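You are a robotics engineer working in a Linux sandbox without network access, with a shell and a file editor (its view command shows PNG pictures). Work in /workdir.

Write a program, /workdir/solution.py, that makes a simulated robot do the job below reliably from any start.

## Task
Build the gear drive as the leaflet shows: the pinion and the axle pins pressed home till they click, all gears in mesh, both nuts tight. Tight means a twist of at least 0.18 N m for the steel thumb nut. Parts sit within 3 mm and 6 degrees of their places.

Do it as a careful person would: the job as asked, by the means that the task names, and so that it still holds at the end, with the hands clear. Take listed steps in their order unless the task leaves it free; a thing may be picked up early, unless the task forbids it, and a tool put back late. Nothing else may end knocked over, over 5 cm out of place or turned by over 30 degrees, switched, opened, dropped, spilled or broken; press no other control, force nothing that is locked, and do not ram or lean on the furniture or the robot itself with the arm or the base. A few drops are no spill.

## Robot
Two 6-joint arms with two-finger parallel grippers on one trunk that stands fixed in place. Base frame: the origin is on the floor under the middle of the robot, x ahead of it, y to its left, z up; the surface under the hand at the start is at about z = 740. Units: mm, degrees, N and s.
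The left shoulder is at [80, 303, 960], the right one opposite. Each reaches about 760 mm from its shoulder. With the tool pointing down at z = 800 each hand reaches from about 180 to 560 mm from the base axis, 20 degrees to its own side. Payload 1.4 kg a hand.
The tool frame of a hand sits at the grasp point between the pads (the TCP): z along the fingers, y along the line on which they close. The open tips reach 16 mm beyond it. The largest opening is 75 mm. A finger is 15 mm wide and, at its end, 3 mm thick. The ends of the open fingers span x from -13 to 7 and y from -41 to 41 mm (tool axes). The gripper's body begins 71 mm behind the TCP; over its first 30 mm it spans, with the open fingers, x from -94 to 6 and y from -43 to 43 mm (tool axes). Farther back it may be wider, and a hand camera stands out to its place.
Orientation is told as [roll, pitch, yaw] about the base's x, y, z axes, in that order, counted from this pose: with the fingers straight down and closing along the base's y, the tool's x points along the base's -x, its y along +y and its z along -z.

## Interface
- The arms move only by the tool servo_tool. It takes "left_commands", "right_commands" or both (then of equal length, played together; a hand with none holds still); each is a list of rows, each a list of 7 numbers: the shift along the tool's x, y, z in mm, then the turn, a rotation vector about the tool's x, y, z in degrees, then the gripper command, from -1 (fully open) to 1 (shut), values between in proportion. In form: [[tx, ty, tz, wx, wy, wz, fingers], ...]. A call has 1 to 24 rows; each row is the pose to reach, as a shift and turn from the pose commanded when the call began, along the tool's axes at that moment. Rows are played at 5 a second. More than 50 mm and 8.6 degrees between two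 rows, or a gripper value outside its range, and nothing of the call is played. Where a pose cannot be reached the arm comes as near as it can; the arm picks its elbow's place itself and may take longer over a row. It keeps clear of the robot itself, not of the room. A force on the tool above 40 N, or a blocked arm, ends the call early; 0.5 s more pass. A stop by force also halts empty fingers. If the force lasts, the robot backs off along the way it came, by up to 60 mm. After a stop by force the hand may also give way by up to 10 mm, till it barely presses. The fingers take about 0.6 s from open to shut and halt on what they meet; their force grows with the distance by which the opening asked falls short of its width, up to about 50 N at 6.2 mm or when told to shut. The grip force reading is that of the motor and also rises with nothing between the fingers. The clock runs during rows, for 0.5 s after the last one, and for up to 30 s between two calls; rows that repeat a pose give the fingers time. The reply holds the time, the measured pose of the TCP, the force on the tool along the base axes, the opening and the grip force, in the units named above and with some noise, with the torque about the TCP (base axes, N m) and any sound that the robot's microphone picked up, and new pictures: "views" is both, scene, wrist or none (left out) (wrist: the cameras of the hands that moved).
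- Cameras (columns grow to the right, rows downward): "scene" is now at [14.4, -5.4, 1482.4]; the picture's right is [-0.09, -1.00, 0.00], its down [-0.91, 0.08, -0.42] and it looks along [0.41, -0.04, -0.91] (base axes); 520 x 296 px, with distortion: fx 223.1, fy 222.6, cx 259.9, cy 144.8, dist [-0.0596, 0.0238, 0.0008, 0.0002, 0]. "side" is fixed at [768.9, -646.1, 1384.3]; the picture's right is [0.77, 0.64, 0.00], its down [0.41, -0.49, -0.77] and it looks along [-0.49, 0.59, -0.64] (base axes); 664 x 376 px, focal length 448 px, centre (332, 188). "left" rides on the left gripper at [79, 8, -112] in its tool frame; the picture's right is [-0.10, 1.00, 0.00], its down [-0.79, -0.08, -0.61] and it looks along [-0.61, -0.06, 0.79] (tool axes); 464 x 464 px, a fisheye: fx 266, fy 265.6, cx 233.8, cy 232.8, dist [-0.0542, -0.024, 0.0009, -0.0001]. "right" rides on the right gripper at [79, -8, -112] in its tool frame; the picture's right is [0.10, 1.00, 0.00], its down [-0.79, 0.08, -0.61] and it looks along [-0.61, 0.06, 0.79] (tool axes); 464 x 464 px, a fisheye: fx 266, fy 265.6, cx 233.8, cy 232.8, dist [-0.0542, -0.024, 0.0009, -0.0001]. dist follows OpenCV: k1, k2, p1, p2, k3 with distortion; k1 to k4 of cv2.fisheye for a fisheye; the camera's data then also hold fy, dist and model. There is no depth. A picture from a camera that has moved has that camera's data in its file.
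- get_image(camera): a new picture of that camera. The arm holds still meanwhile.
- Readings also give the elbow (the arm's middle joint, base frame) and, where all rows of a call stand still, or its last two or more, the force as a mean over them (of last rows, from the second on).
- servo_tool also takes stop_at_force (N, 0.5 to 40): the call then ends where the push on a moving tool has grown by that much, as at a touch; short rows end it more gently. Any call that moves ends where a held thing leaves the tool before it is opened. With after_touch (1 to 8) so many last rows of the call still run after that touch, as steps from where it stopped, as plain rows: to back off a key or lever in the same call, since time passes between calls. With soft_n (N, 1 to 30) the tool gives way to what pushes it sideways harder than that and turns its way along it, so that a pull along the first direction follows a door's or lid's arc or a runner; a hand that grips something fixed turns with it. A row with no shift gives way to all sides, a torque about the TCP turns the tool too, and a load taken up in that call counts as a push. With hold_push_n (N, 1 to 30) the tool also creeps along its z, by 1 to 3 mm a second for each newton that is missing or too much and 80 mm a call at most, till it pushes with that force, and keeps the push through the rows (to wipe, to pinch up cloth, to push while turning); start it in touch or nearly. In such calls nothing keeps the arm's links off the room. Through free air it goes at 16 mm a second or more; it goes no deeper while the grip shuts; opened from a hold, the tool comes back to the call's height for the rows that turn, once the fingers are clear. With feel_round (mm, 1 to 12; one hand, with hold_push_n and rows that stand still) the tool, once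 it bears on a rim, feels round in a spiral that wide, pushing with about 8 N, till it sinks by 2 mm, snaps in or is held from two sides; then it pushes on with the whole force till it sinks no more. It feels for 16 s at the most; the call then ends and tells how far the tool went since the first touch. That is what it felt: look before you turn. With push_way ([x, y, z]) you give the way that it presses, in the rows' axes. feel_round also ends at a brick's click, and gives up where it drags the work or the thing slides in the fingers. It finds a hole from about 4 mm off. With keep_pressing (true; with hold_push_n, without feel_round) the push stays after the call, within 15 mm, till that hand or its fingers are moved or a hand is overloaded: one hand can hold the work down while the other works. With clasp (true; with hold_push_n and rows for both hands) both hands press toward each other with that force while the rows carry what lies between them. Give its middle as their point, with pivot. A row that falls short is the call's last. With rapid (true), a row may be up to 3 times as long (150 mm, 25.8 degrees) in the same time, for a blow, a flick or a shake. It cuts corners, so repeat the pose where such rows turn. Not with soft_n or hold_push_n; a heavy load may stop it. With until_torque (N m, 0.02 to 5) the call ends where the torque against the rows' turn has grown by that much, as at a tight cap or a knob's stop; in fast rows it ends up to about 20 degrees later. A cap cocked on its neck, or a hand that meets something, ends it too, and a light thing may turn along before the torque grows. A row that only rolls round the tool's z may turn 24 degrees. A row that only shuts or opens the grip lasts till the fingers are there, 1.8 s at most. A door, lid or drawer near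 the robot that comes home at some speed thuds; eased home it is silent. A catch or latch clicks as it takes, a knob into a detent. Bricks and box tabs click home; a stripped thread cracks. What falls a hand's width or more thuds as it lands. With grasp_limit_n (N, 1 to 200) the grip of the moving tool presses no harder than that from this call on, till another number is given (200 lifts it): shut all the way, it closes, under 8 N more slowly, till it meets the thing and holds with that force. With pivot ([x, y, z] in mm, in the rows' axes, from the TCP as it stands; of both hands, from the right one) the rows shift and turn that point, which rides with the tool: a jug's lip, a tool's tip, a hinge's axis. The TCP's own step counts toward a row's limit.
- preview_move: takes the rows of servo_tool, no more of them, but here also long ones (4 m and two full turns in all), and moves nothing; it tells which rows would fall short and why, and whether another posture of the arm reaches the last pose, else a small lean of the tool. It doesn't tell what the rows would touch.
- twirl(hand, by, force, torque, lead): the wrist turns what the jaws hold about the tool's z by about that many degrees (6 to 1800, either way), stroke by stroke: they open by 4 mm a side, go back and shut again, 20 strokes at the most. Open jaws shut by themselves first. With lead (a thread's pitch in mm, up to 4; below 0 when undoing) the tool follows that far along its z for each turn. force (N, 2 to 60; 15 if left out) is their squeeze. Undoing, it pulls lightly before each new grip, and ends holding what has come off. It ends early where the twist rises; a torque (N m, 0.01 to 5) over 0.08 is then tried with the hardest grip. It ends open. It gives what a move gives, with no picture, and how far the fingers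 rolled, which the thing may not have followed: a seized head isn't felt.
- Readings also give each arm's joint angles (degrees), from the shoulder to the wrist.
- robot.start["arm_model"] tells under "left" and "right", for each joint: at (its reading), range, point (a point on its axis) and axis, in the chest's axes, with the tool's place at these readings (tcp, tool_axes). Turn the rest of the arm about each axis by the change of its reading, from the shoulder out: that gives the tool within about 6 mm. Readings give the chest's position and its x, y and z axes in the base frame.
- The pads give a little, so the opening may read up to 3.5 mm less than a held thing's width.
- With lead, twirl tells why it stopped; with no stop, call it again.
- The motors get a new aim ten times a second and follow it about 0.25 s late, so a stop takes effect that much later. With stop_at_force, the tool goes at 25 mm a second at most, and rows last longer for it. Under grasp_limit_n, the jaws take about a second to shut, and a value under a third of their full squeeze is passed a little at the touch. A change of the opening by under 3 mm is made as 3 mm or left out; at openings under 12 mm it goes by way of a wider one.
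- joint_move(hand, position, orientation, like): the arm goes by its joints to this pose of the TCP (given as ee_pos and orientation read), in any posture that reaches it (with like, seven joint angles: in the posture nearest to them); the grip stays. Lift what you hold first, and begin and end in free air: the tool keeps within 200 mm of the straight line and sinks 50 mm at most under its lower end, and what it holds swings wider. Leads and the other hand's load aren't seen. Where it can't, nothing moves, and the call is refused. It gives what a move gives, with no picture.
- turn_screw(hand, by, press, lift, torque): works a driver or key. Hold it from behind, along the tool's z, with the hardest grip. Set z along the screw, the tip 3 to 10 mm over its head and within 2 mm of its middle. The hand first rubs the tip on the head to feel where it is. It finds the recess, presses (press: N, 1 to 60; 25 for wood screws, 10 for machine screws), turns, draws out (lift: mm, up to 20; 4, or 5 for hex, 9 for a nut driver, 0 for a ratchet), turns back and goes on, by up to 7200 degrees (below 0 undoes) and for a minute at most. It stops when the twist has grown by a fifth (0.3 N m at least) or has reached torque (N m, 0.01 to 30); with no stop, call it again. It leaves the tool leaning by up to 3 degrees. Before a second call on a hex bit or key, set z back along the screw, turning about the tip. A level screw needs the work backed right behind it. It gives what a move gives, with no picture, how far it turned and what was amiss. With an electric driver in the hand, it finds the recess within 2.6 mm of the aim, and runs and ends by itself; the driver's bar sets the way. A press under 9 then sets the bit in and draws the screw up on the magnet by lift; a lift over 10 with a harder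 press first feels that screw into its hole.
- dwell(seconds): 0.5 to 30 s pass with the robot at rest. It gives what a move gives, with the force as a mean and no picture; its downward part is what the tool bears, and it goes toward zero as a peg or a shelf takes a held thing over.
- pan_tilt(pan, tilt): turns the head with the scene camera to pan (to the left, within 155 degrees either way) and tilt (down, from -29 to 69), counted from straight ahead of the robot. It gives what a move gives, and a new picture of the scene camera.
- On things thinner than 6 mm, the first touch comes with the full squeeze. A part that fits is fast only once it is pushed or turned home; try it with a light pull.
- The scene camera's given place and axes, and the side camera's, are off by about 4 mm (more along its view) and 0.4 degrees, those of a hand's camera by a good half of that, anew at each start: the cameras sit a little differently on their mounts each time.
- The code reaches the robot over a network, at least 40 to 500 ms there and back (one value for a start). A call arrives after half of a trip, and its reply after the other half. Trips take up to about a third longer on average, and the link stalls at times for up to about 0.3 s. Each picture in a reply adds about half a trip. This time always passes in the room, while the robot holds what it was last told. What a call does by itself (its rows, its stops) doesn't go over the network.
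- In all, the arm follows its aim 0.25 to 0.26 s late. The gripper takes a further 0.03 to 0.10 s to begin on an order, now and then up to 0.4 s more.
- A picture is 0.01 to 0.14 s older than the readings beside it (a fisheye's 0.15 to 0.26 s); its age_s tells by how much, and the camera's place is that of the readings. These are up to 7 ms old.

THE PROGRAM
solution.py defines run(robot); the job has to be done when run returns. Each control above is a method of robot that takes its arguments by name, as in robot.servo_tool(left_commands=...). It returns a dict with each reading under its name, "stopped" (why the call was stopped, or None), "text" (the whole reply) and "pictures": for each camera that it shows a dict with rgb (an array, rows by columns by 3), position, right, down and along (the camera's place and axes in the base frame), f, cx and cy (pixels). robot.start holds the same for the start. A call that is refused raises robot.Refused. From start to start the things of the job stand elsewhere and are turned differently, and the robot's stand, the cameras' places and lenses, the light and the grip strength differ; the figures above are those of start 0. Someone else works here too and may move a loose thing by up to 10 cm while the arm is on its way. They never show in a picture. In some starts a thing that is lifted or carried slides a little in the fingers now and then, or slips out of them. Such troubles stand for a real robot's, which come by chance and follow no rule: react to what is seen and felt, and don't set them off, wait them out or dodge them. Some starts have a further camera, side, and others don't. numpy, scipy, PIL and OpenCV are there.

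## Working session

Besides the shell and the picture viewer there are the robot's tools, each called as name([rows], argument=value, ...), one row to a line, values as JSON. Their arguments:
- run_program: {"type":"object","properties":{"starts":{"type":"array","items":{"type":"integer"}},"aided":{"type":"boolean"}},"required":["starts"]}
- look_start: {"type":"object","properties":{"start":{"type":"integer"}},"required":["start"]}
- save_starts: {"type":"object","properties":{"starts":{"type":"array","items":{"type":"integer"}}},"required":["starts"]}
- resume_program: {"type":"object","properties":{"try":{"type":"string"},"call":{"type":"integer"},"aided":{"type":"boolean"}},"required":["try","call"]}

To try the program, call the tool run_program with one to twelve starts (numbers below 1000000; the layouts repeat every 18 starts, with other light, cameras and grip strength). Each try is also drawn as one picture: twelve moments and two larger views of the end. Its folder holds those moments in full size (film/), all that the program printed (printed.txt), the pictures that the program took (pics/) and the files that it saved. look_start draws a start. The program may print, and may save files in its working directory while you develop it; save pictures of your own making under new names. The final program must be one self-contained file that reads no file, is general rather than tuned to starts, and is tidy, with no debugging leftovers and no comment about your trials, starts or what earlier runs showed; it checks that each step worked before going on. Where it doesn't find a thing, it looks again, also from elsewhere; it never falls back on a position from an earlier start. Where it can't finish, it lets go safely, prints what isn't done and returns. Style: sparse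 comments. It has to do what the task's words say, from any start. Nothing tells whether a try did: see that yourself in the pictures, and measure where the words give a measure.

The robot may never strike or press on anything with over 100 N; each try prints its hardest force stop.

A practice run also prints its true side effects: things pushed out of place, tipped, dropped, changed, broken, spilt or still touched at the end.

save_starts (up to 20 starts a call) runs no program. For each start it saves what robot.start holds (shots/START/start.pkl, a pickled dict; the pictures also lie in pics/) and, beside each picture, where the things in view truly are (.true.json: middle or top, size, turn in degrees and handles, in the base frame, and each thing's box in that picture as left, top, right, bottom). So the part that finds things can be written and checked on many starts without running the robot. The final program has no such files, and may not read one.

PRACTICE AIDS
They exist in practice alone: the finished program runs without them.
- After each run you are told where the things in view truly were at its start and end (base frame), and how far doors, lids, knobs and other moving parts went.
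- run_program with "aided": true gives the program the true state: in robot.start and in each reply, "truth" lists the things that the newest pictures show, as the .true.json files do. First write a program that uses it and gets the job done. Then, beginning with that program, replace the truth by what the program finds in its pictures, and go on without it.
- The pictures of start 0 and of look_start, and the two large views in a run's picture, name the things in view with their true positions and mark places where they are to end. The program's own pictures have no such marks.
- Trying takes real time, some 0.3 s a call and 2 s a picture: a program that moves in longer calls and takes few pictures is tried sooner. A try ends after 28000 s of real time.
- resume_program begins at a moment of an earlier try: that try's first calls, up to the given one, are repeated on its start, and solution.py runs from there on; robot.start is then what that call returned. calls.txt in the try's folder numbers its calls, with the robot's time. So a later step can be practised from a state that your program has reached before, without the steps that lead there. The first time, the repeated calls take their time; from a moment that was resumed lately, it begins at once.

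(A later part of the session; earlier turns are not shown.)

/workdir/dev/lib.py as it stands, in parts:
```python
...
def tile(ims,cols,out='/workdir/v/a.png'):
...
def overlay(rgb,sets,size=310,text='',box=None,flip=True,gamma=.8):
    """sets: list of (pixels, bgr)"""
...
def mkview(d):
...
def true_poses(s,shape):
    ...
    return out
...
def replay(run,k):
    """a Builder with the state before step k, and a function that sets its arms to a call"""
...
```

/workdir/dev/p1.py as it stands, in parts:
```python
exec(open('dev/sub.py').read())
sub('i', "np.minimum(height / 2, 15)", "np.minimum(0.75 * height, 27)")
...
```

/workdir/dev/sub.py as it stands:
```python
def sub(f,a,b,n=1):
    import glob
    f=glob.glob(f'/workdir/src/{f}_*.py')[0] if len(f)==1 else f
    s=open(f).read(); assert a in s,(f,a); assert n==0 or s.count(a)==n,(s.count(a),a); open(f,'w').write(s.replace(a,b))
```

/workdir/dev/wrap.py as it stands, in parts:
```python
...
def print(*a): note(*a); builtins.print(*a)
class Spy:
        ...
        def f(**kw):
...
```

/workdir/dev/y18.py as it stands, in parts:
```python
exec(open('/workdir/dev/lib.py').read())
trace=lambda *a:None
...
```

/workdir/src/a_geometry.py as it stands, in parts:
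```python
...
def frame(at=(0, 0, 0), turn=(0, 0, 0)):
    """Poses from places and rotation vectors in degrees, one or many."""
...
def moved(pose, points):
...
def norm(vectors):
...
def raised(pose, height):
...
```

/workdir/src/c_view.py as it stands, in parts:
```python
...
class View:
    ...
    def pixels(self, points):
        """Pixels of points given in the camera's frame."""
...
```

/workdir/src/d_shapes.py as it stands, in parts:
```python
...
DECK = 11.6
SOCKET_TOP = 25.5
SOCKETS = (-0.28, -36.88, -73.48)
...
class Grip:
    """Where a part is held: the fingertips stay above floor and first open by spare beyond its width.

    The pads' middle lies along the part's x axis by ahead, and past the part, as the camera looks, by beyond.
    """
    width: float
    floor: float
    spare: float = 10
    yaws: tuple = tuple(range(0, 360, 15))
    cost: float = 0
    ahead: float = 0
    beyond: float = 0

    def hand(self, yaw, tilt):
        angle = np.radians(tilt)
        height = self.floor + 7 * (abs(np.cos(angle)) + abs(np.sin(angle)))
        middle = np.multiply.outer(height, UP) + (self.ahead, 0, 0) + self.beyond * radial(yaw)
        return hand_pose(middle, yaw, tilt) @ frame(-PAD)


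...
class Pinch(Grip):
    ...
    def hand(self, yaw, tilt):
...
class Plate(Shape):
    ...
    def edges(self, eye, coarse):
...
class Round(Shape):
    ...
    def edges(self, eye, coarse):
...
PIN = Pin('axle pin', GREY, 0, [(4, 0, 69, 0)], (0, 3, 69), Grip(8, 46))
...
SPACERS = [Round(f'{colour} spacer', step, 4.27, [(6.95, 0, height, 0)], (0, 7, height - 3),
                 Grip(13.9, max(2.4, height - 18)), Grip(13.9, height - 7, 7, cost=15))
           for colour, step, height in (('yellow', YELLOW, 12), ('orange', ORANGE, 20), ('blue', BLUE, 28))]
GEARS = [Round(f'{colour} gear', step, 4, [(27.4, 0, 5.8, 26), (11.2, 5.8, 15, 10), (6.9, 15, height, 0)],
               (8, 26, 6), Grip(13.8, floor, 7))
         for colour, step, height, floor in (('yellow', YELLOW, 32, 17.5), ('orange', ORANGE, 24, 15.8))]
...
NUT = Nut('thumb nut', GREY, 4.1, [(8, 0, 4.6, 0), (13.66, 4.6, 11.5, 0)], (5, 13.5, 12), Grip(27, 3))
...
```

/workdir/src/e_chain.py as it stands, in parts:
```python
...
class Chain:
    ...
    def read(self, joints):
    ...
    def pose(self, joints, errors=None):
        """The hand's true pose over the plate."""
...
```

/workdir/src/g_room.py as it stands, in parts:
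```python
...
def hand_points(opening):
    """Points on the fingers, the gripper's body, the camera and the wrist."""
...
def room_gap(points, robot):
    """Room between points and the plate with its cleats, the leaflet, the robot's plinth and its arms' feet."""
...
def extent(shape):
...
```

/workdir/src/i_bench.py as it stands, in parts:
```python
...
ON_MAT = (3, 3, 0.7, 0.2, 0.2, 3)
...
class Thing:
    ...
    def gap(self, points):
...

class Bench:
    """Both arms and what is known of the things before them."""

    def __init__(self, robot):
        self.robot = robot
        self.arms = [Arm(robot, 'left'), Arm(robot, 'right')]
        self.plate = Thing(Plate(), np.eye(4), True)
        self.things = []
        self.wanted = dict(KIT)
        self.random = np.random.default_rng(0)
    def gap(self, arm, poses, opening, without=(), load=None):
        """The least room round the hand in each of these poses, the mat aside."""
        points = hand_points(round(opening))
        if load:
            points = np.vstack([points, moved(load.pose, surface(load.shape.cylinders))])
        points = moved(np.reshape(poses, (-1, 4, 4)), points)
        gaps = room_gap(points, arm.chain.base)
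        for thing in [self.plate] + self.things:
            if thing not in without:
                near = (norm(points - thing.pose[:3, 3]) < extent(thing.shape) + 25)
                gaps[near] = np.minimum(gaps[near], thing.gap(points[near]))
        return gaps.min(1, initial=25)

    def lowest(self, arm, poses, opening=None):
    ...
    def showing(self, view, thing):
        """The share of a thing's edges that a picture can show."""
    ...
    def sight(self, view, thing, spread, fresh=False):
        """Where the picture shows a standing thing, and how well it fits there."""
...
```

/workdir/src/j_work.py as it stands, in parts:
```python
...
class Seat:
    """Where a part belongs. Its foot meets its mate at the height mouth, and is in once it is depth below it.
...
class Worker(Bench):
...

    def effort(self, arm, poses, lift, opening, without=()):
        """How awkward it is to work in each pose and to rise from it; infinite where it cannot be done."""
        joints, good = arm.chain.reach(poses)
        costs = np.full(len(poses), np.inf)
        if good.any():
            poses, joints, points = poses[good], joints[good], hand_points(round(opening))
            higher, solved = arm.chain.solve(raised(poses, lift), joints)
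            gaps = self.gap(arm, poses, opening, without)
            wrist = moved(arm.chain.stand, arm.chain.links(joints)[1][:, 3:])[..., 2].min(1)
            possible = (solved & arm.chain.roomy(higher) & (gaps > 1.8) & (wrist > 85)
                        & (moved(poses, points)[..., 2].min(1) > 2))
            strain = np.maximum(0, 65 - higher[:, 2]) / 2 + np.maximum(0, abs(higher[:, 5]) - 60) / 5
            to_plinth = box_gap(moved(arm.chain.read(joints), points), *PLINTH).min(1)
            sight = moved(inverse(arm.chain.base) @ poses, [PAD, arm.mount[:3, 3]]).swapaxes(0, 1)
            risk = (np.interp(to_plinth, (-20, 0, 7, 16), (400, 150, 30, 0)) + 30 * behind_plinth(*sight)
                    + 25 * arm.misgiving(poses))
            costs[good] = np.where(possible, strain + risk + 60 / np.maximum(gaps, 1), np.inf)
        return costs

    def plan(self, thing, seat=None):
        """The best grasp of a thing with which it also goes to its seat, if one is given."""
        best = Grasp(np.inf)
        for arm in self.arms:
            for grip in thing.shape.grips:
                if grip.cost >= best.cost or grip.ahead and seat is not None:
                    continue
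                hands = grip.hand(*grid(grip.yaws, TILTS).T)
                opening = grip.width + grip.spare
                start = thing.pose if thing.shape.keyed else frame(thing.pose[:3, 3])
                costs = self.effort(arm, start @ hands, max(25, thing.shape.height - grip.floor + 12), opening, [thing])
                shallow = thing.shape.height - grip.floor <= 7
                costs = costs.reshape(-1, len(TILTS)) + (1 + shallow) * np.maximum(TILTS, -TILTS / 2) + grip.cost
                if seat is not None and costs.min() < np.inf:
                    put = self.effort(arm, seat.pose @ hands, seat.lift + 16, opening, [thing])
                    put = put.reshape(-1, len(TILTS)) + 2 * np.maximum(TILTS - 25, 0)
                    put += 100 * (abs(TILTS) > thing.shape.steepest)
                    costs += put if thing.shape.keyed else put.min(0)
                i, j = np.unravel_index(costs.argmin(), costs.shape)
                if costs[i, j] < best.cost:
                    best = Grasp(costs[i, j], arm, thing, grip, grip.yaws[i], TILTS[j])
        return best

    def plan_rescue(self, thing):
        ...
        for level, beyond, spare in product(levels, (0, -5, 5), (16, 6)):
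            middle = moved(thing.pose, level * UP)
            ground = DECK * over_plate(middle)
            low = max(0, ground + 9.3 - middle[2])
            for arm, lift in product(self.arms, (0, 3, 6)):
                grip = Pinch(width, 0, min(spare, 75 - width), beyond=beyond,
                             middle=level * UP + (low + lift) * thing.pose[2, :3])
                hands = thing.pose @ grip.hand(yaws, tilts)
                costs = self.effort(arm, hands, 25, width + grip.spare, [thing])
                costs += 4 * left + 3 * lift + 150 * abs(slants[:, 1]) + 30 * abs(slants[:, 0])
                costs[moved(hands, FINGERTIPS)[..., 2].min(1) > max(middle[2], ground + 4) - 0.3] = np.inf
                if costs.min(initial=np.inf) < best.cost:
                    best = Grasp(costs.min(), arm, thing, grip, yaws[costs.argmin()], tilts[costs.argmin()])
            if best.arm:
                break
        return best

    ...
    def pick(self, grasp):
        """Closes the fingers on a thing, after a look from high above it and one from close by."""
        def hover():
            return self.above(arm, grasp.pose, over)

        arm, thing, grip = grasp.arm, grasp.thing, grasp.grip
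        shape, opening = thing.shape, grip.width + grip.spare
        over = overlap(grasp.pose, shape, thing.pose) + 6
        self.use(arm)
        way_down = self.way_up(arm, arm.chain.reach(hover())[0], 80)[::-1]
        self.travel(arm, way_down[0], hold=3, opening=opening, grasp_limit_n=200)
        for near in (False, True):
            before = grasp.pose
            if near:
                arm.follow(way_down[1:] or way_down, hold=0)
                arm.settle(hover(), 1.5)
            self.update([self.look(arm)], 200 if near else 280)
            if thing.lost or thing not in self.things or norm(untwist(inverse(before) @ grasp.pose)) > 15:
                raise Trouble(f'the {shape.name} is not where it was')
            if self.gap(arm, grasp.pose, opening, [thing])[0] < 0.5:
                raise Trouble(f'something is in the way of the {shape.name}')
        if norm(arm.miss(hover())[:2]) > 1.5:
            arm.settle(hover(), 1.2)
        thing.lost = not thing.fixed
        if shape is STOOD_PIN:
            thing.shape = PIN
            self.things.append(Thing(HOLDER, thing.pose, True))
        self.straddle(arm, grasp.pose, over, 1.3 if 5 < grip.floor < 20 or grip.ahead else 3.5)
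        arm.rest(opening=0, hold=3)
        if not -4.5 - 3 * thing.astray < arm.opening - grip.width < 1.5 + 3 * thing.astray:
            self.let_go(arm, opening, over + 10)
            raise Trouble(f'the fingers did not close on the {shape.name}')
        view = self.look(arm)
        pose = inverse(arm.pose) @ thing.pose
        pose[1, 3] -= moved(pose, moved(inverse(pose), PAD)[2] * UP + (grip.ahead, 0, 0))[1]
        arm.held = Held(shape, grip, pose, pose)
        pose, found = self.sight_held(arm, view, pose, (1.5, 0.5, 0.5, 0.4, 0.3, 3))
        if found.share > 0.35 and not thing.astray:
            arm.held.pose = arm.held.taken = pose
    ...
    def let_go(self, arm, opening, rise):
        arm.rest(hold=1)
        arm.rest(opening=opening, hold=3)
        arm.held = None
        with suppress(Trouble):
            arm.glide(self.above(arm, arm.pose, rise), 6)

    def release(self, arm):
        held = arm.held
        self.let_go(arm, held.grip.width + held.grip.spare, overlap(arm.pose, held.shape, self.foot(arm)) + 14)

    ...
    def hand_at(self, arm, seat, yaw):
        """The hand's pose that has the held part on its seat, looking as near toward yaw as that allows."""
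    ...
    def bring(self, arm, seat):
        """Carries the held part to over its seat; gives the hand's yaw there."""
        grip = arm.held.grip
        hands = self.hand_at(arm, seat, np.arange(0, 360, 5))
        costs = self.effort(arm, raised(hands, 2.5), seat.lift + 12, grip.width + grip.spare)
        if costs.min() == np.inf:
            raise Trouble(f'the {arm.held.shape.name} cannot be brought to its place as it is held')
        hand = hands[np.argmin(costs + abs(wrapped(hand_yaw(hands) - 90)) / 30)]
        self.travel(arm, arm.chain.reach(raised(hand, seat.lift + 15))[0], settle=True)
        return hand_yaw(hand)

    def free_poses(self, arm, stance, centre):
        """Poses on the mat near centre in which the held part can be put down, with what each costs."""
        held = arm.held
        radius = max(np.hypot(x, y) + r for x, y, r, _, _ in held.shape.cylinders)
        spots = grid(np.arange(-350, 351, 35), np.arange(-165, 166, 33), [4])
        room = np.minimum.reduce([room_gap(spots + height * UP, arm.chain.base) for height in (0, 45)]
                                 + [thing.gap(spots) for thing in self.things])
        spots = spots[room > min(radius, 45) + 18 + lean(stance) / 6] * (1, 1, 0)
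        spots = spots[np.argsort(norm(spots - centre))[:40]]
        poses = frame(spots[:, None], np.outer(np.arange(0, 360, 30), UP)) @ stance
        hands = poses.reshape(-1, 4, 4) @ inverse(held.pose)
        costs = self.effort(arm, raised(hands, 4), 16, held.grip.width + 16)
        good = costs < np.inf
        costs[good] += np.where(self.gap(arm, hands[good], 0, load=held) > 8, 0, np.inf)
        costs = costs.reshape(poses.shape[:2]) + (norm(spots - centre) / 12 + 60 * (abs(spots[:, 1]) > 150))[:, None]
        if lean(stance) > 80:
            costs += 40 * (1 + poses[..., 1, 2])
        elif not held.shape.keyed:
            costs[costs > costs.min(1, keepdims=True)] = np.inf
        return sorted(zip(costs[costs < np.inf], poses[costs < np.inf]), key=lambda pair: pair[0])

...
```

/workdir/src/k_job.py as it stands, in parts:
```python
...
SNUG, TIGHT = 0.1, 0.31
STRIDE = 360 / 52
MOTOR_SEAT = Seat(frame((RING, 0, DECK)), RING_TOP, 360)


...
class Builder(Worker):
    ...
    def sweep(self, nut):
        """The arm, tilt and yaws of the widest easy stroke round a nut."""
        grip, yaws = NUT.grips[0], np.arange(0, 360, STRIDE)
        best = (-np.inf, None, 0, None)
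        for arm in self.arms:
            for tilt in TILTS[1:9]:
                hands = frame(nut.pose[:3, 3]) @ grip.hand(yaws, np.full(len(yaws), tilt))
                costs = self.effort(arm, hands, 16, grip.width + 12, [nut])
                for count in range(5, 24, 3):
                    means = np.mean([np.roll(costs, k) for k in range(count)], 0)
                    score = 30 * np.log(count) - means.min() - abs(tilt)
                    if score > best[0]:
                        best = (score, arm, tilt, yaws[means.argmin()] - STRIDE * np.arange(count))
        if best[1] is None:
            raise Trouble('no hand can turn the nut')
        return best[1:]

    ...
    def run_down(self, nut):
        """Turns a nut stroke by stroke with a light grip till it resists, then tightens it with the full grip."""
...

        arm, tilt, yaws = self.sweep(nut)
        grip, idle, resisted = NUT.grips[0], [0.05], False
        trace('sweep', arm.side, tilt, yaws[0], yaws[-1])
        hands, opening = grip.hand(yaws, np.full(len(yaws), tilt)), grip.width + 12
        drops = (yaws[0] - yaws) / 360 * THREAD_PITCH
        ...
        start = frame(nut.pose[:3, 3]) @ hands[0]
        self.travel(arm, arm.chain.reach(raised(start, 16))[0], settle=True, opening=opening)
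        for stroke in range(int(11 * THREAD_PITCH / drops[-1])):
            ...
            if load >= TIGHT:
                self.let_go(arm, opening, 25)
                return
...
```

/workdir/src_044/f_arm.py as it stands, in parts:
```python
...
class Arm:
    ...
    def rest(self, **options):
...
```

View /workdir/v/a.png

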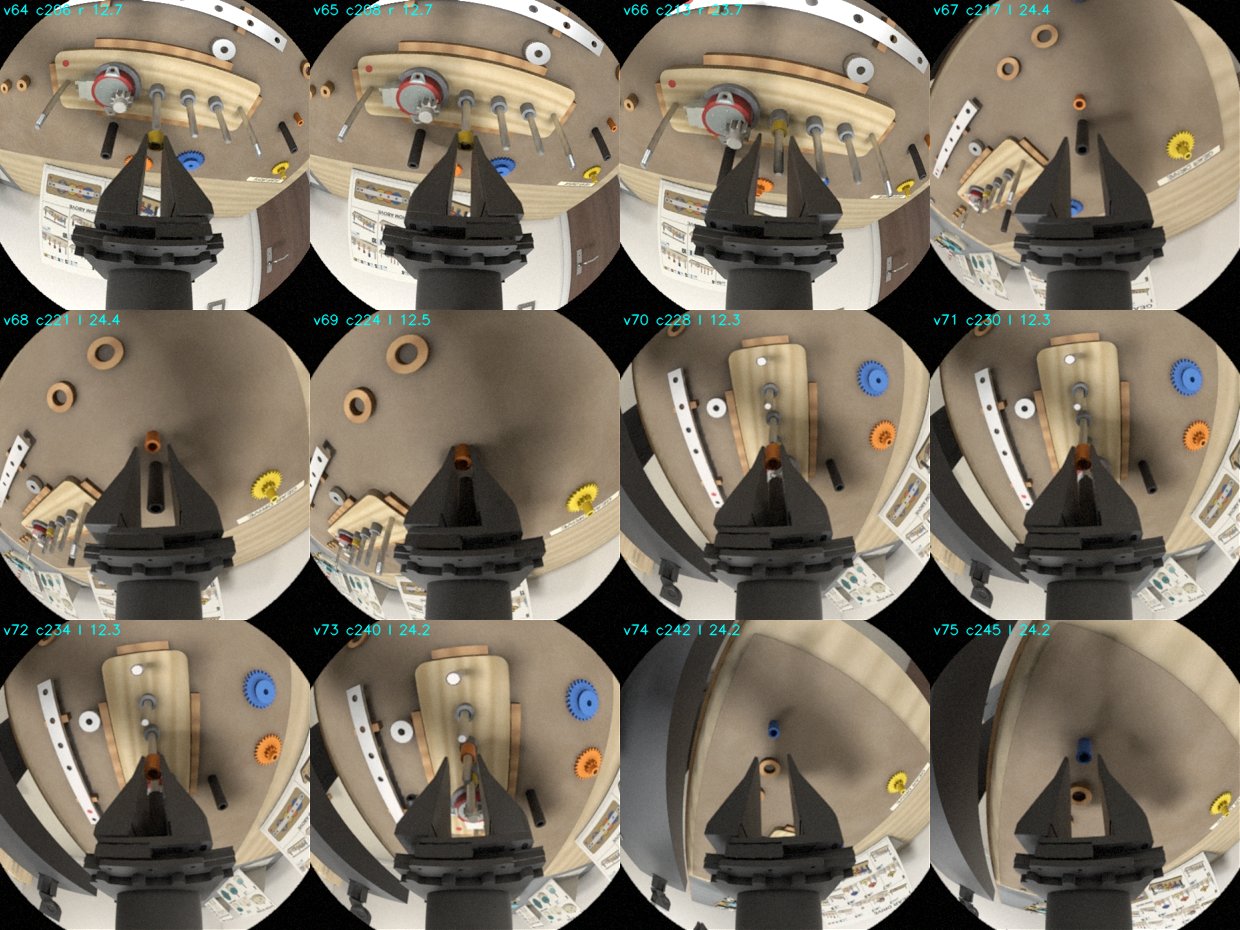

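```bash
cd /workdir; cat > /tmp/e7.py <<'EOF'
exec(open('dev/sub.py').read())
sub('i', '''        gaps = room_gap(points, arm.chain.base)
        for thing in [self.plate] + self.things:
            if thing not in without:
                near = (norm(points - thing.pose[:3, 3]) < extent(thing.shape) + 25)
                gaps[near] = np.minimum(gaps[near], thing.gap(points[near]))
        return gaps.min(1, initial=25)
''', '''        things = [thing for thing in [self.plate] + self.things if thing not in without]
        return np.minimum(room_gap(points, arm.chain.base).min(1), least_gap(points, things))

    def grip_gap(self, arm, poses, grip, without=()):
        """Like gap for the open hand; as it shuts, it must not catch another loose thing either."""
        loose = [thing for thing in self.things if not (thing.fixed or thing.lost or thing in without)]
        shut = moved(np.reshape(poses, (-1, 4, 4)), hand_points(round(grip.width - 2)))
        return np.minimum(self.gap(arm, poses, grip.opening, without), least_gap(shut, loose))
''')
sub('i', '''class Bench:
''', '''def least_gap(points, things):
    """For each set of points, the least room between them and these things, up to 25."""
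    gaps = np.full(points.shape[:-1], 25.0)
    for thing in things:
        near = norm(points - thing.pose[:3, 3]) < extent(thing.shape) + 25
        gaps[near] = np.minimum(gaps[near], thing.gap(points[near]))
    return gaps.min(1)


class Bench:
''')
sub('d', '''    beyond: float = 0

''', '''    beyond: float = 0

    @property
    def opening(self):
        return self.width + self.spare

''')
sub('j', "def effort(self, arm, poses, lift, opening, without=()):", "def effort(self, arm, poses, lift, grip, without=()):")
sub('j', "poses[good], joints[good], hand_points(round(opening))", "poses[good], joints[good], hand_points(round(grip.opening))")
sub('j', "gaps = self.gap(arm, poses, opening, without)", "gaps = self.grip_gap(arm, poses, grip, without)")
sub('j', "                opening = grip.width + grip.spare\n", "")
sub('j', "grip.floor + 12), opening, [thing])", "grip.floor + 12), grip, [thing])")
sub('j', "seat.lift + 16, opening, [thing])", "seat.lift + 16, grip, [thing])")
sub('j', "self.effort(arm, hands, 25, width + grip.spare, [thing])", "self.effort(arm, hands, 25, grip, [thing])")
sub('j', """        arm, thing, grip = grasp.arm, grasp.thing, grasp.grip
        shape, opening = thing.shape, grip.width + grip.spare
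""", """        arm, thing, grip, shape = grasp.arm, grasp.thing, grasp.grip, grasp.thing.shape
""")
sub('j', "hold=3, opening=opening, grasp_limit_n=200)", "hold=3, opening=grip.opening, grasp_limit_n=200)")
sub('j', "self.gap(arm, grasp.pose, opening, [thing])[0] < 0.5", "self.grip_gap(arm, grasp.pose, grip, [thing])[0] < 0.5")
sub('j', "self.let_go(arm, opening, over + 10)", "self.let_go(arm, grip.opening, over + 10)")
sub('j', "self.let_go(arm, held.grip.width + held.grip.spare, overlap", "self.let_go(arm, held.grip.opening, overlap")
sub('j', """        grip = arm.held.grip
        hands = self.hand_at(arm, seat, np.arange(0, 360, 5))
        costs = self.effort(arm, raised(hands, 2.5), seat.lift + 12, grip.width + grip.spare)
""", """        hands = self.hand_at(arm, seat, np.arange(0, 360, 5))
        costs = self.effort(arm, raised(hands, 2.5), seat.lift + 12, arm.held.grip)
""")
sub('j', "16, held.grip.width + 16)\n", "16, replace(held.grip, spare=16))\n")
sub('k', "costs = self.effort(arm, hands, 16, grip.width + 12, [nut])", "costs = self.effort(arm, hands, 16, grip, [nut])")
sub('k', "grip, yaws = NUT.grips[0], np.arange(0, 360, STRIDE)", "grip, yaws = NUT_GRIP, np.arange(0, 360, STRIDE)")
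sub('k', "grip, idle, resisted = NUT.grips[0], [0.05], False", "grip, idle, resisted = NUT_GRIP, [0.05], False")
sub('k', "hands, opening = grip.hand(yaws, np.full(len(yaws), tilt)), grip.width + 12", "hands = grip.hand(yaws, np.full(len(yaws), tilt))")
sub('k', "settle=True, opening=opening)", "settle=True, opening=grip.opening)")
sub('k', "self.let_go(arm, opening, 25)", "self.let_go(arm, grip.opening, 25)")
sub('k', "arm.rest(opening=opening, hold=3)", "arm.rest(opening=grip.opening, hold=3)")
sub('k', "STRIDE = 360 / 52\n", "STRIDE = 360 / 52\nNUT_GRIP = replace(NUT.grips[0], spare=12)\n")
EOF
python3 /tmp/e7.py; grep -n "opening" src/j_* src/k_*; cat > dev/y19.py <<'EOF'
exec(open('/workdir/dev/lib.py').read())
trace=lambda *a:None
b,at,L=replay('047_start141/',6); t=b.loose(SPACERS[1])[0]; seat=Seat(frame((SOCKETS[1], 0, SOCKET_TOP)), DECK + PIN.height)
t0=time.time(); g=b.plan(t,seat); print(g.cost,g.arm.side,g.yaw,g.tilt,g.grip.floor,time.time()-t0, b.grip_gap(b.arms[0],frame(t.pose[:3,3])@t.shape.grips[0].hand(60,0),t.shape.grips[0],[t]))
ims=[]
for run,k,shape,vs in (('047_start141/',9,GEARS[1],(89,90,91,92,93,97)),('047_start147/',10,GEARS[2],(115,116,117,119,124,126))):
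    b,at,L=replay(run,k); t=b.loose(shape)[0]; print(t.pose[:3,3], true_poses(int(run[-4:-1]),shape)[0][:3,3])
    for n in vs:
        v=mkview(L['views'][n]); p,f=b.sight(v,t,ON_MAT); p2,f2=b.sight(v,t,ON_MAT,True); p3,f3=b.sight(v,t,(4,4,3,0.6,0.6,3),True)
        print(n,round(b.showing(v,t),2),'|',p[:3,3],round(f.share,2),'|',p2[:3,3],round(f2.share,2),'|',p3[:3,3],round(f3.share,2))
        px=v.pixels(moved(f.pose,f.edges[:,:3])); ims.append(overlay(v.rgb,[(px[f.hits],(0,255,0)),(px[~f.hits],(0,0,255))],text=f'v{n} {f.share:.2f}'))
tile(ims,4)
EOF
python3 dev/y19.py; sed -n '/^def measure/,/^def candidates/p' src/h_find.py
```

```text
src/j_work.py:84:                self.travel(arm, joints[costs.argmin()], hold=3, opening=75)
src/j_work.py:198:        view.held, view.opening = [], view.opening + 1.4
src/j_work.py:203:        return arm.opening > 0.7 * arm.held.grip.width - 1
src/j_work.py:228:            poses, joints, points = poses[good], joints[good], hand_points(round(grip.opening))
src/j_work.py:327:        self.travel(arm, way_down[0], hold=3, opening=grip.opening, grasp_limit_n=200)
src/j_work.py:345:        arm.rest(opening=0, hold=3)
src/j_work.py:346:        if not -4.5 - 3 * thing.astray < arm.opening - grip.width < 1.5 + 3 * thing.astray:
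src/j_work.py:347:            self.let_go(arm, grip.opening, over + 10)
src/j_work.py:360:    def let_go(self, arm, opening, rise):
src/j_work.py:362:        arm.rest(opening=opening, hold=3)
src/j_work.py:369:        self.let_go(arm, held.grip.opening, overlap(arm.pose, held.shape, self.foot(arm)) + 14)
src/j_work.py:512:                        arm.rest(opening=arm.opening + 10, hold=3)
src/k_job.py:199:            trace('wind', step, torque, idle, (arm.aim - arm.motors)[5], arm.force, arm.opening)
src/k_job.py:208:            if abs(arm.opening - grip.width + 1) > 3:
src/k_job.py:218:        self.travel(arm, arm.chain.reach(raised(start, 16))[0], settle=True, opening=grip.opening)
src/k_job.py:229:            arm.rest(opening=0, hold=3, grasp_limit_n=200 if testing else 20)
src/k_job.py:233:                self.let_go(arm, grip.opening, 25)
src/k_job.py:248:            arm.rest(opening=grip.opening, hold=3)
29.212872314260956 left 195 0 2.4 2.5894722938537598 [-1.69]
[  2.8  172.21   0.  ] [  4. 174.   0.]
89 1.0 | [  5.97 172.15   0.07] 0.23 | [  5.97 172.15   0.07] 0.23 | [  5.81 171.96   0.45] 0.23
90 0.68 | [  3.77 173.93   0.07] 0.61 | [  3.77 173.93   0.07] 0.61 | [  3.76 173.93   1.32] 0.64
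91 1.0 | [  5.05 173.76   0.04] 0.58 | [  5.05 173.76   0.04] 0.58 | [  5.28 173.51   0.42] 0.59
92 1.0 | [  3.91 172.56  -0.  ] 0.56 | [  3.99 172.55   0.02] 0.55 | [  3.97 172.55   0.13] 0.55
93 1.0 | [  5.98 174.1    0.05] 0.63 | [  5.98 174.1    0.05] 0.63 | [  6.05 173.89   0.37] 0.64
97 1.0 | [  3.42 172.95   0.03] 0.57 | [  3.42 172.95   0.03] 0.57 | [  3.41 172.82   0.19] 0.56
[-57.04 166.92   0.  ] [-58. 167.   0.]
115 1.0 | [-59.31 166.94   0.11] 0.17 | [-59.4  167.04   0.14] 0.16 | [-54.35 175.65   5.04] 0.83
116 1.0 | [-59.52 165.5   -0.16] 0.9 | [-59.52 165.5   -0.16] 0.9 | [-59.44 165.7   -0.37] 0.9
117 1.0 | [-57.75 166.96   0.08] 0.9 | [-57.75 166.96   0.08] 0.9 | [-58.01 166.71   0.42] 0.9
119 1.0 | [-54.38 166.62  -0.08] 0.77 | [-54.38 166.62  -0.08] 0.77 | [-54.55 166.92  -0.39] 0.76
124 0.79 | [-49.62 172.61  -0.06] 0.47 | [-49.62 172.61  -0.06] 0.47 | [-48.55 172.38   0.86] 0.52
126 1.0 | [-51.67 161.23   0.  ] 0.86 | [-51.67 161.23   0.  ] 0.86 | [-51.58 161.25  -0.1 ] 0.83
def measure(view, shape, model, pose, spread, pivot=np.eye(4), fresh=False, scan=()):
    """Fits a part that is expected at pose in the camera's frame, give or take spread about its pivot.

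    The fit is also started from each small motion in scan.
    """
    def place(values):
        return pose @ pivot @ twist(values) @ inverse(pivot)

    def refine(start, reach):
        turn = spin(best_turn(view, shape, place(start)) if shape.teeth or fresh and shape.keyed else 0)
        return fit(view, model, lambda values: place(values) @ turn, cov, start, reach)

    cov = np.diag(spread) ** 2
    if shape.teeth:
        tries = [refine(fit(view, lambda eye, coarse: model(eye, True), place, cov).values, 2.5)]
    else:
        tries = [refine(np.zeros(6), None)]
    if len(scan):
        tries += [refine(start, 2) for start in scan]
        return max(tries, key=lambda found: shape.rating(view, found) / (30 + norm(found.values)))
    if tries[0].share < 0.62 and not fresh:
        wide = 0.7 * np.diag(spread)[np.array(spread) * (1, 1, 1, 0, 0, 0) > 0.9]
        tries += [refine(start, 2.5) for start in np.vstack([np.zeros(6), wide, -wide])]
    return max(tries, key=lambda found: found.hits.sum())


def upturned_pin(views, pose):
    """How much more the top of a pin in this pose looks like its dark foot than its other end does."""
    heights, steps = np.arange(0.5, PIN.height), []
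    for view in views:
        to_camera = inverse(view.pose) @ pose
        eye = inverse(to_camera)[:3, 3]
        points = moved(to_camera, np.outer(heights, UP) + 4 * unit(eye * (1, 1, 0)))
        if norm(eye[:2]) > 0.3 * norm(eye) and view.shows(points).all():
            shades = np.log(sample(view.blurred(0.7), view.pixels(points))[:, 1] + 8)
            steps.append(np.convolve(shades, np.repeat((1, -1), 6) / 6, 'same'))
    step = np.median(steps, 0) if steps else 0 * heights
    return -step[48:62].min() - step[8:22].max()


def silhouettes(view, pose, points):
    """A polygon for each cylinder of a surface, in sixteenths of a pixel."""
    pixels = np.int32(16 * view.pixels(moved(inverse(view.pose) @ pose, points)))
    return [cv2.convexHull(rims) for rims in pixels.reshape(-1, 24, 2)]


def painted(size, polygons, corner=(0, 0)):
    canvas = np.zeros(size, np.uint8)
    for polygon in polygons:
        cv2.fillConvexPoly(canvas, polygon - 16 * np.int32(corner), 1, shift=4)
    return canvas > 0


def evidence(view, shape, known):
    """How much each pixel of the table speaks for and against the part; known poses and cylinders say little."""
    like = np.maximum(np.max([view.likeness(TINTS[step]) for step in shape.colours], 0) - 0.12, 0) / 0.88
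    weight = view.clear * cv2.fillPoly(0 * like, [np.int32(view.pixels(moved(inverse(view.pose), TABLE)))], 1)
    for pose, cylinders in known:
        for polygon in silhouettes(view, pose, surface(np.add(cylinders, (0, 0, 1.5, -1, 1.5)))):
            if np.ptp(polygon, 0).max() < 16 * 250 and (mask := painted(like.shape, [polygon])).any():
                weight[mask] *= like[mask] * (np.quantile(like[mask], 0.75) < 0.26)
    return like * weight, np.maximum((1 - like) * weight, 0.15 * (1 - weight))


def blobs(views, clues):
    """Places in space at which several pictures show the part's colour, the likeliest first."""
    axes = np.arange(-460, 461, 4), np.arange(-232, 233, 4), np.arange(5, 90, 7)
    total, count = 0, 1.5
    for view, (pro, con) in zip(views, clues):
        points = np.float32(moved(inverse(view.pose), grid(*axes)))
        pixels = np.clip(view.pixels(points), 0, view.size - 1)
        near = sample(view.clear, pixels) * (norm(points) < 380)
        total, count = total + near * sample(cv2.GaussianBlur(pro - 0.5 * con, (0, 0), 2), pixels), count + near
    aloft = (abs(grid(*axes)) > (150, 70, 30)) @ (1, 1, 2) > 2
    scores = np.reshape(total / count - aloft, [len(axis) for axis in axes]) - axes[2] / 1000
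    best = np.float32(scores.max(2))
    peaks = np.argwhere((best == cv2.dilate(best, np.ones((13, 13)))) & (best > 0.08))
    peaks = sorted(peaks, key=lambda peak: -best[tuple(peak)])
    return [np.array([axes[0][i], axes[1][j], axes[2][scores[i, j].argmax()]]) for i, j in peaks]


def fit_blob(shape, views, clues, place):
    """The pose near a place in which the part's outline best covers its colour, and how well it does.

    A pose in which the part would tip further, or would float, counts for less.
    """
    def pose_of(values):
        x, y, rise, azimuth, tip, roll = values
        tips = np.outer(tip + np.array([0, -1.5, 1.5, -4, 4, -10, 10]), (0, 1, 0))
        turns = spin(azimuth) @ frame(turn=tips) @ spin(roll * shape.keyed)
        heights = -moved(turns, points - centre)[..., 2].min(1)
        rise = max(rise, 0)
        floating = min(rise, abs(rise - DECK), 3) if abs(x) < 135 and abs(y) < 50 else min(rise, 8)
        doubt = 0.8 * min((heights[0] - heights.min()) / size, 0.1) + 0.008 * floating
        return frame((x, y, rise + heights[0])) @ turns[0] @ frame(-centre), doubt

    def misfit(values):
        (pose, doubt), both, either = pose_of(values), 0, 1
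        for view, corner, pro, con in crops:
            mask = painted(pro.shape, silhouettes(view, pose, points), corner)
            both, either = both + pro[mask].sum(), either + pro.sum() + con[mask].sum()
        return doubt - both / either

    x, y, radius, foot, top = np.transpose(shape.cylinders)
    centre = np.average(np.c_[x, y, (foot + top) / 2], 0, radius ** 2 * (top - foot))
    points, crops = surface(shape.cylinders), []
    size = norm(points - centre).max()
    for view, (pro, con) in sorted(zip(views, clues), key=lambda pair: norm(pair[0].pose[:3, 3] - place)):
        middle = moved(inverse(view.pose), place)
        if len(crops) < 4 and norm(middle) < 380 and view.shows(middle[None])[0]:
            pixel, half = view.pixels(middle), (1.5 * size + 6) * view.focal[0] / norm(middle)
            (left, top), (right, bottom) = np.int32(np.maximum([pixel - half, pixel + half], 0))
            crops.append((view, (left, top), pro[top:bottom, left:right], con[top:bottom, left:right]))
    if len(crops) < 2:
        return 0, None
    bounds = [(c - 0.7 * size - 4, c + 0.7 * size + 4) for c in place[:2]]
    bounds += [(max(-6, place[2] - 2 * size), place[2] + 4), (-200, 200)]
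    search = partial(differential_evolution, misfit, seed=0, popsize=8, maxiter=50, polish=False)
    found = min((search(bounds + [tips, (-200, 200)]) for tips in [(-10, 100), (80, 190)][:len(shape.cylinders)]),
                key=lambda found: found.fun)
    return -found.fun, pose_of(found.x)[0]
```

View /workdir/v/a.png

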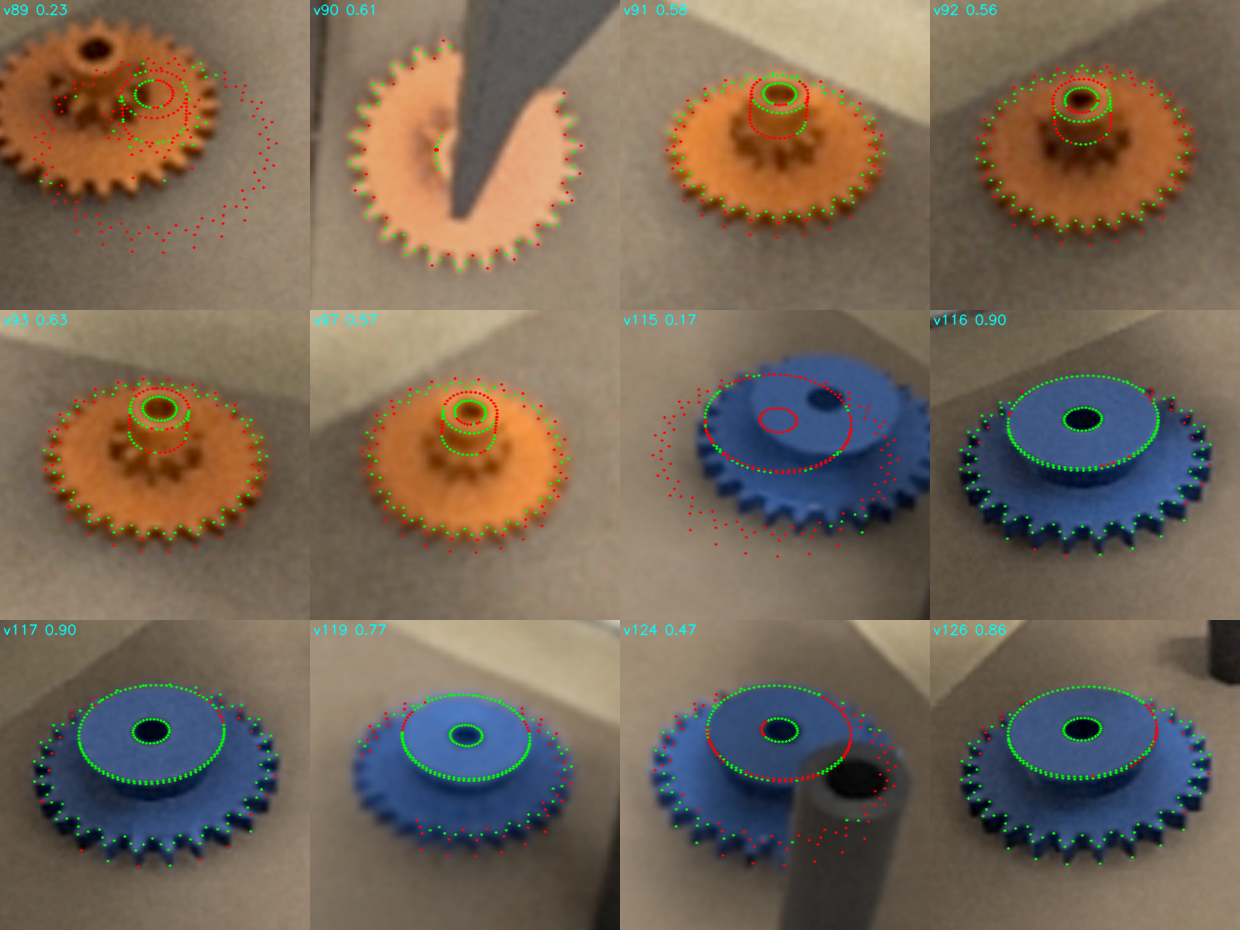

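```bash
cd /workdir && ls && ls src dev | head -150 && cat dev/final.sh dev/build.sh && wc -l src/* solution.py
```

```text
dev
pics
runs
shots
solution.py
src
src_037
src_042
src_044
start0
v
dev:
build.sh
c1.py
c2.py
c3.py
c4.py
c5.py
cal.pkl
cal3.pkl
cl.py
core0.py
d1.py
e1.py
e2.py
e3.py
e4.py
e5.py
e6.py
err0.pkl
explore_base.py
final.sh
geo0.py
ins.py
kin0.py
ld.py
lg.sh
lib.py
n1.py
n2.py
n3.py
p1.py
pl2.py
pl3.py
plans.py
res.sh
sheet.py
show.py
sl.py
solution_044.py
sub.py
sum.sh
t1.py
t10.py
t11.py
t12.py
t13.py
t14.py
t15.py
t16.py
t17.py
t18.py
t19.py
t2.py
t20.py
t21.py
t22.py
t23.py
t24.py
t25.py
t26.py
t27.py
t28.py
t29.py
t3.py
t30.py
t31.py
t32.py
t33.py
t34.py
t35.py
t36.py
t37.py
t38.py
t39.py
t4.py
t40.py
t41.py
t42.py
t43.py
t44.py
t45.py
t46.py
t47.py
t48.py
t5.py
t6.py
t7.py
t8.py
t9.py
vf.py
vh.py
vo.py
vw.py
wrap.py
x1.py
x10.py
x11.py
x12.py
x13.py
x14.py
x15.py
x16.py
x17.py
x2.py
x3.py
x4.py
x5.py
x6.py
x7.py
x8.py
x9.py
y1.py
y10.py
y11.py
y12.py
y13.py
y14.py
y15.py
y16.py
y17.py
y18.py
y19.py
y2.py
y3.py
y4.py
y5.py
y6.py
y7.py
y8.py
y9.py

src:
a_geometry.py
b_edges.py
c_view.py
d_shapes.py
e_chain.py
f_arm.py
g_room.py
h_find.py
i_bench.py
j_work.py
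k_job.py
l_run.py
#!/bin/bash
# the program without its trace lines
cd /workdir; cat src/[a-z]_*.py | grep -v '^ *trace(' > solution.py; python3 -c "import ast;ast.parse(open('solution.py').read())"; grep -n "trace\|note(" solution.py
#!/bin/bash
cd /workdir; cat src/[a-z]_*.py > solution.py; for f in "$@"; do cat dev/$f.py >> solution.py; done; python3 -c "import ast;ast.parse(open('solution.py').read())"
   126 src/a_geometry.py
    80 src/b_edges.py
   207 src/c_view.py
   282 src/d_shapes.py
   130 src/e_chain.py
   202 src/f_arm.py
    61 src/g_room.py
   218 src/h_find.py
   257 src/i_bench.py
   516 src/j_work.py
   313 src/k_job.py
    17 src/l_run.py
  2479 solution.py
  4888 total
```

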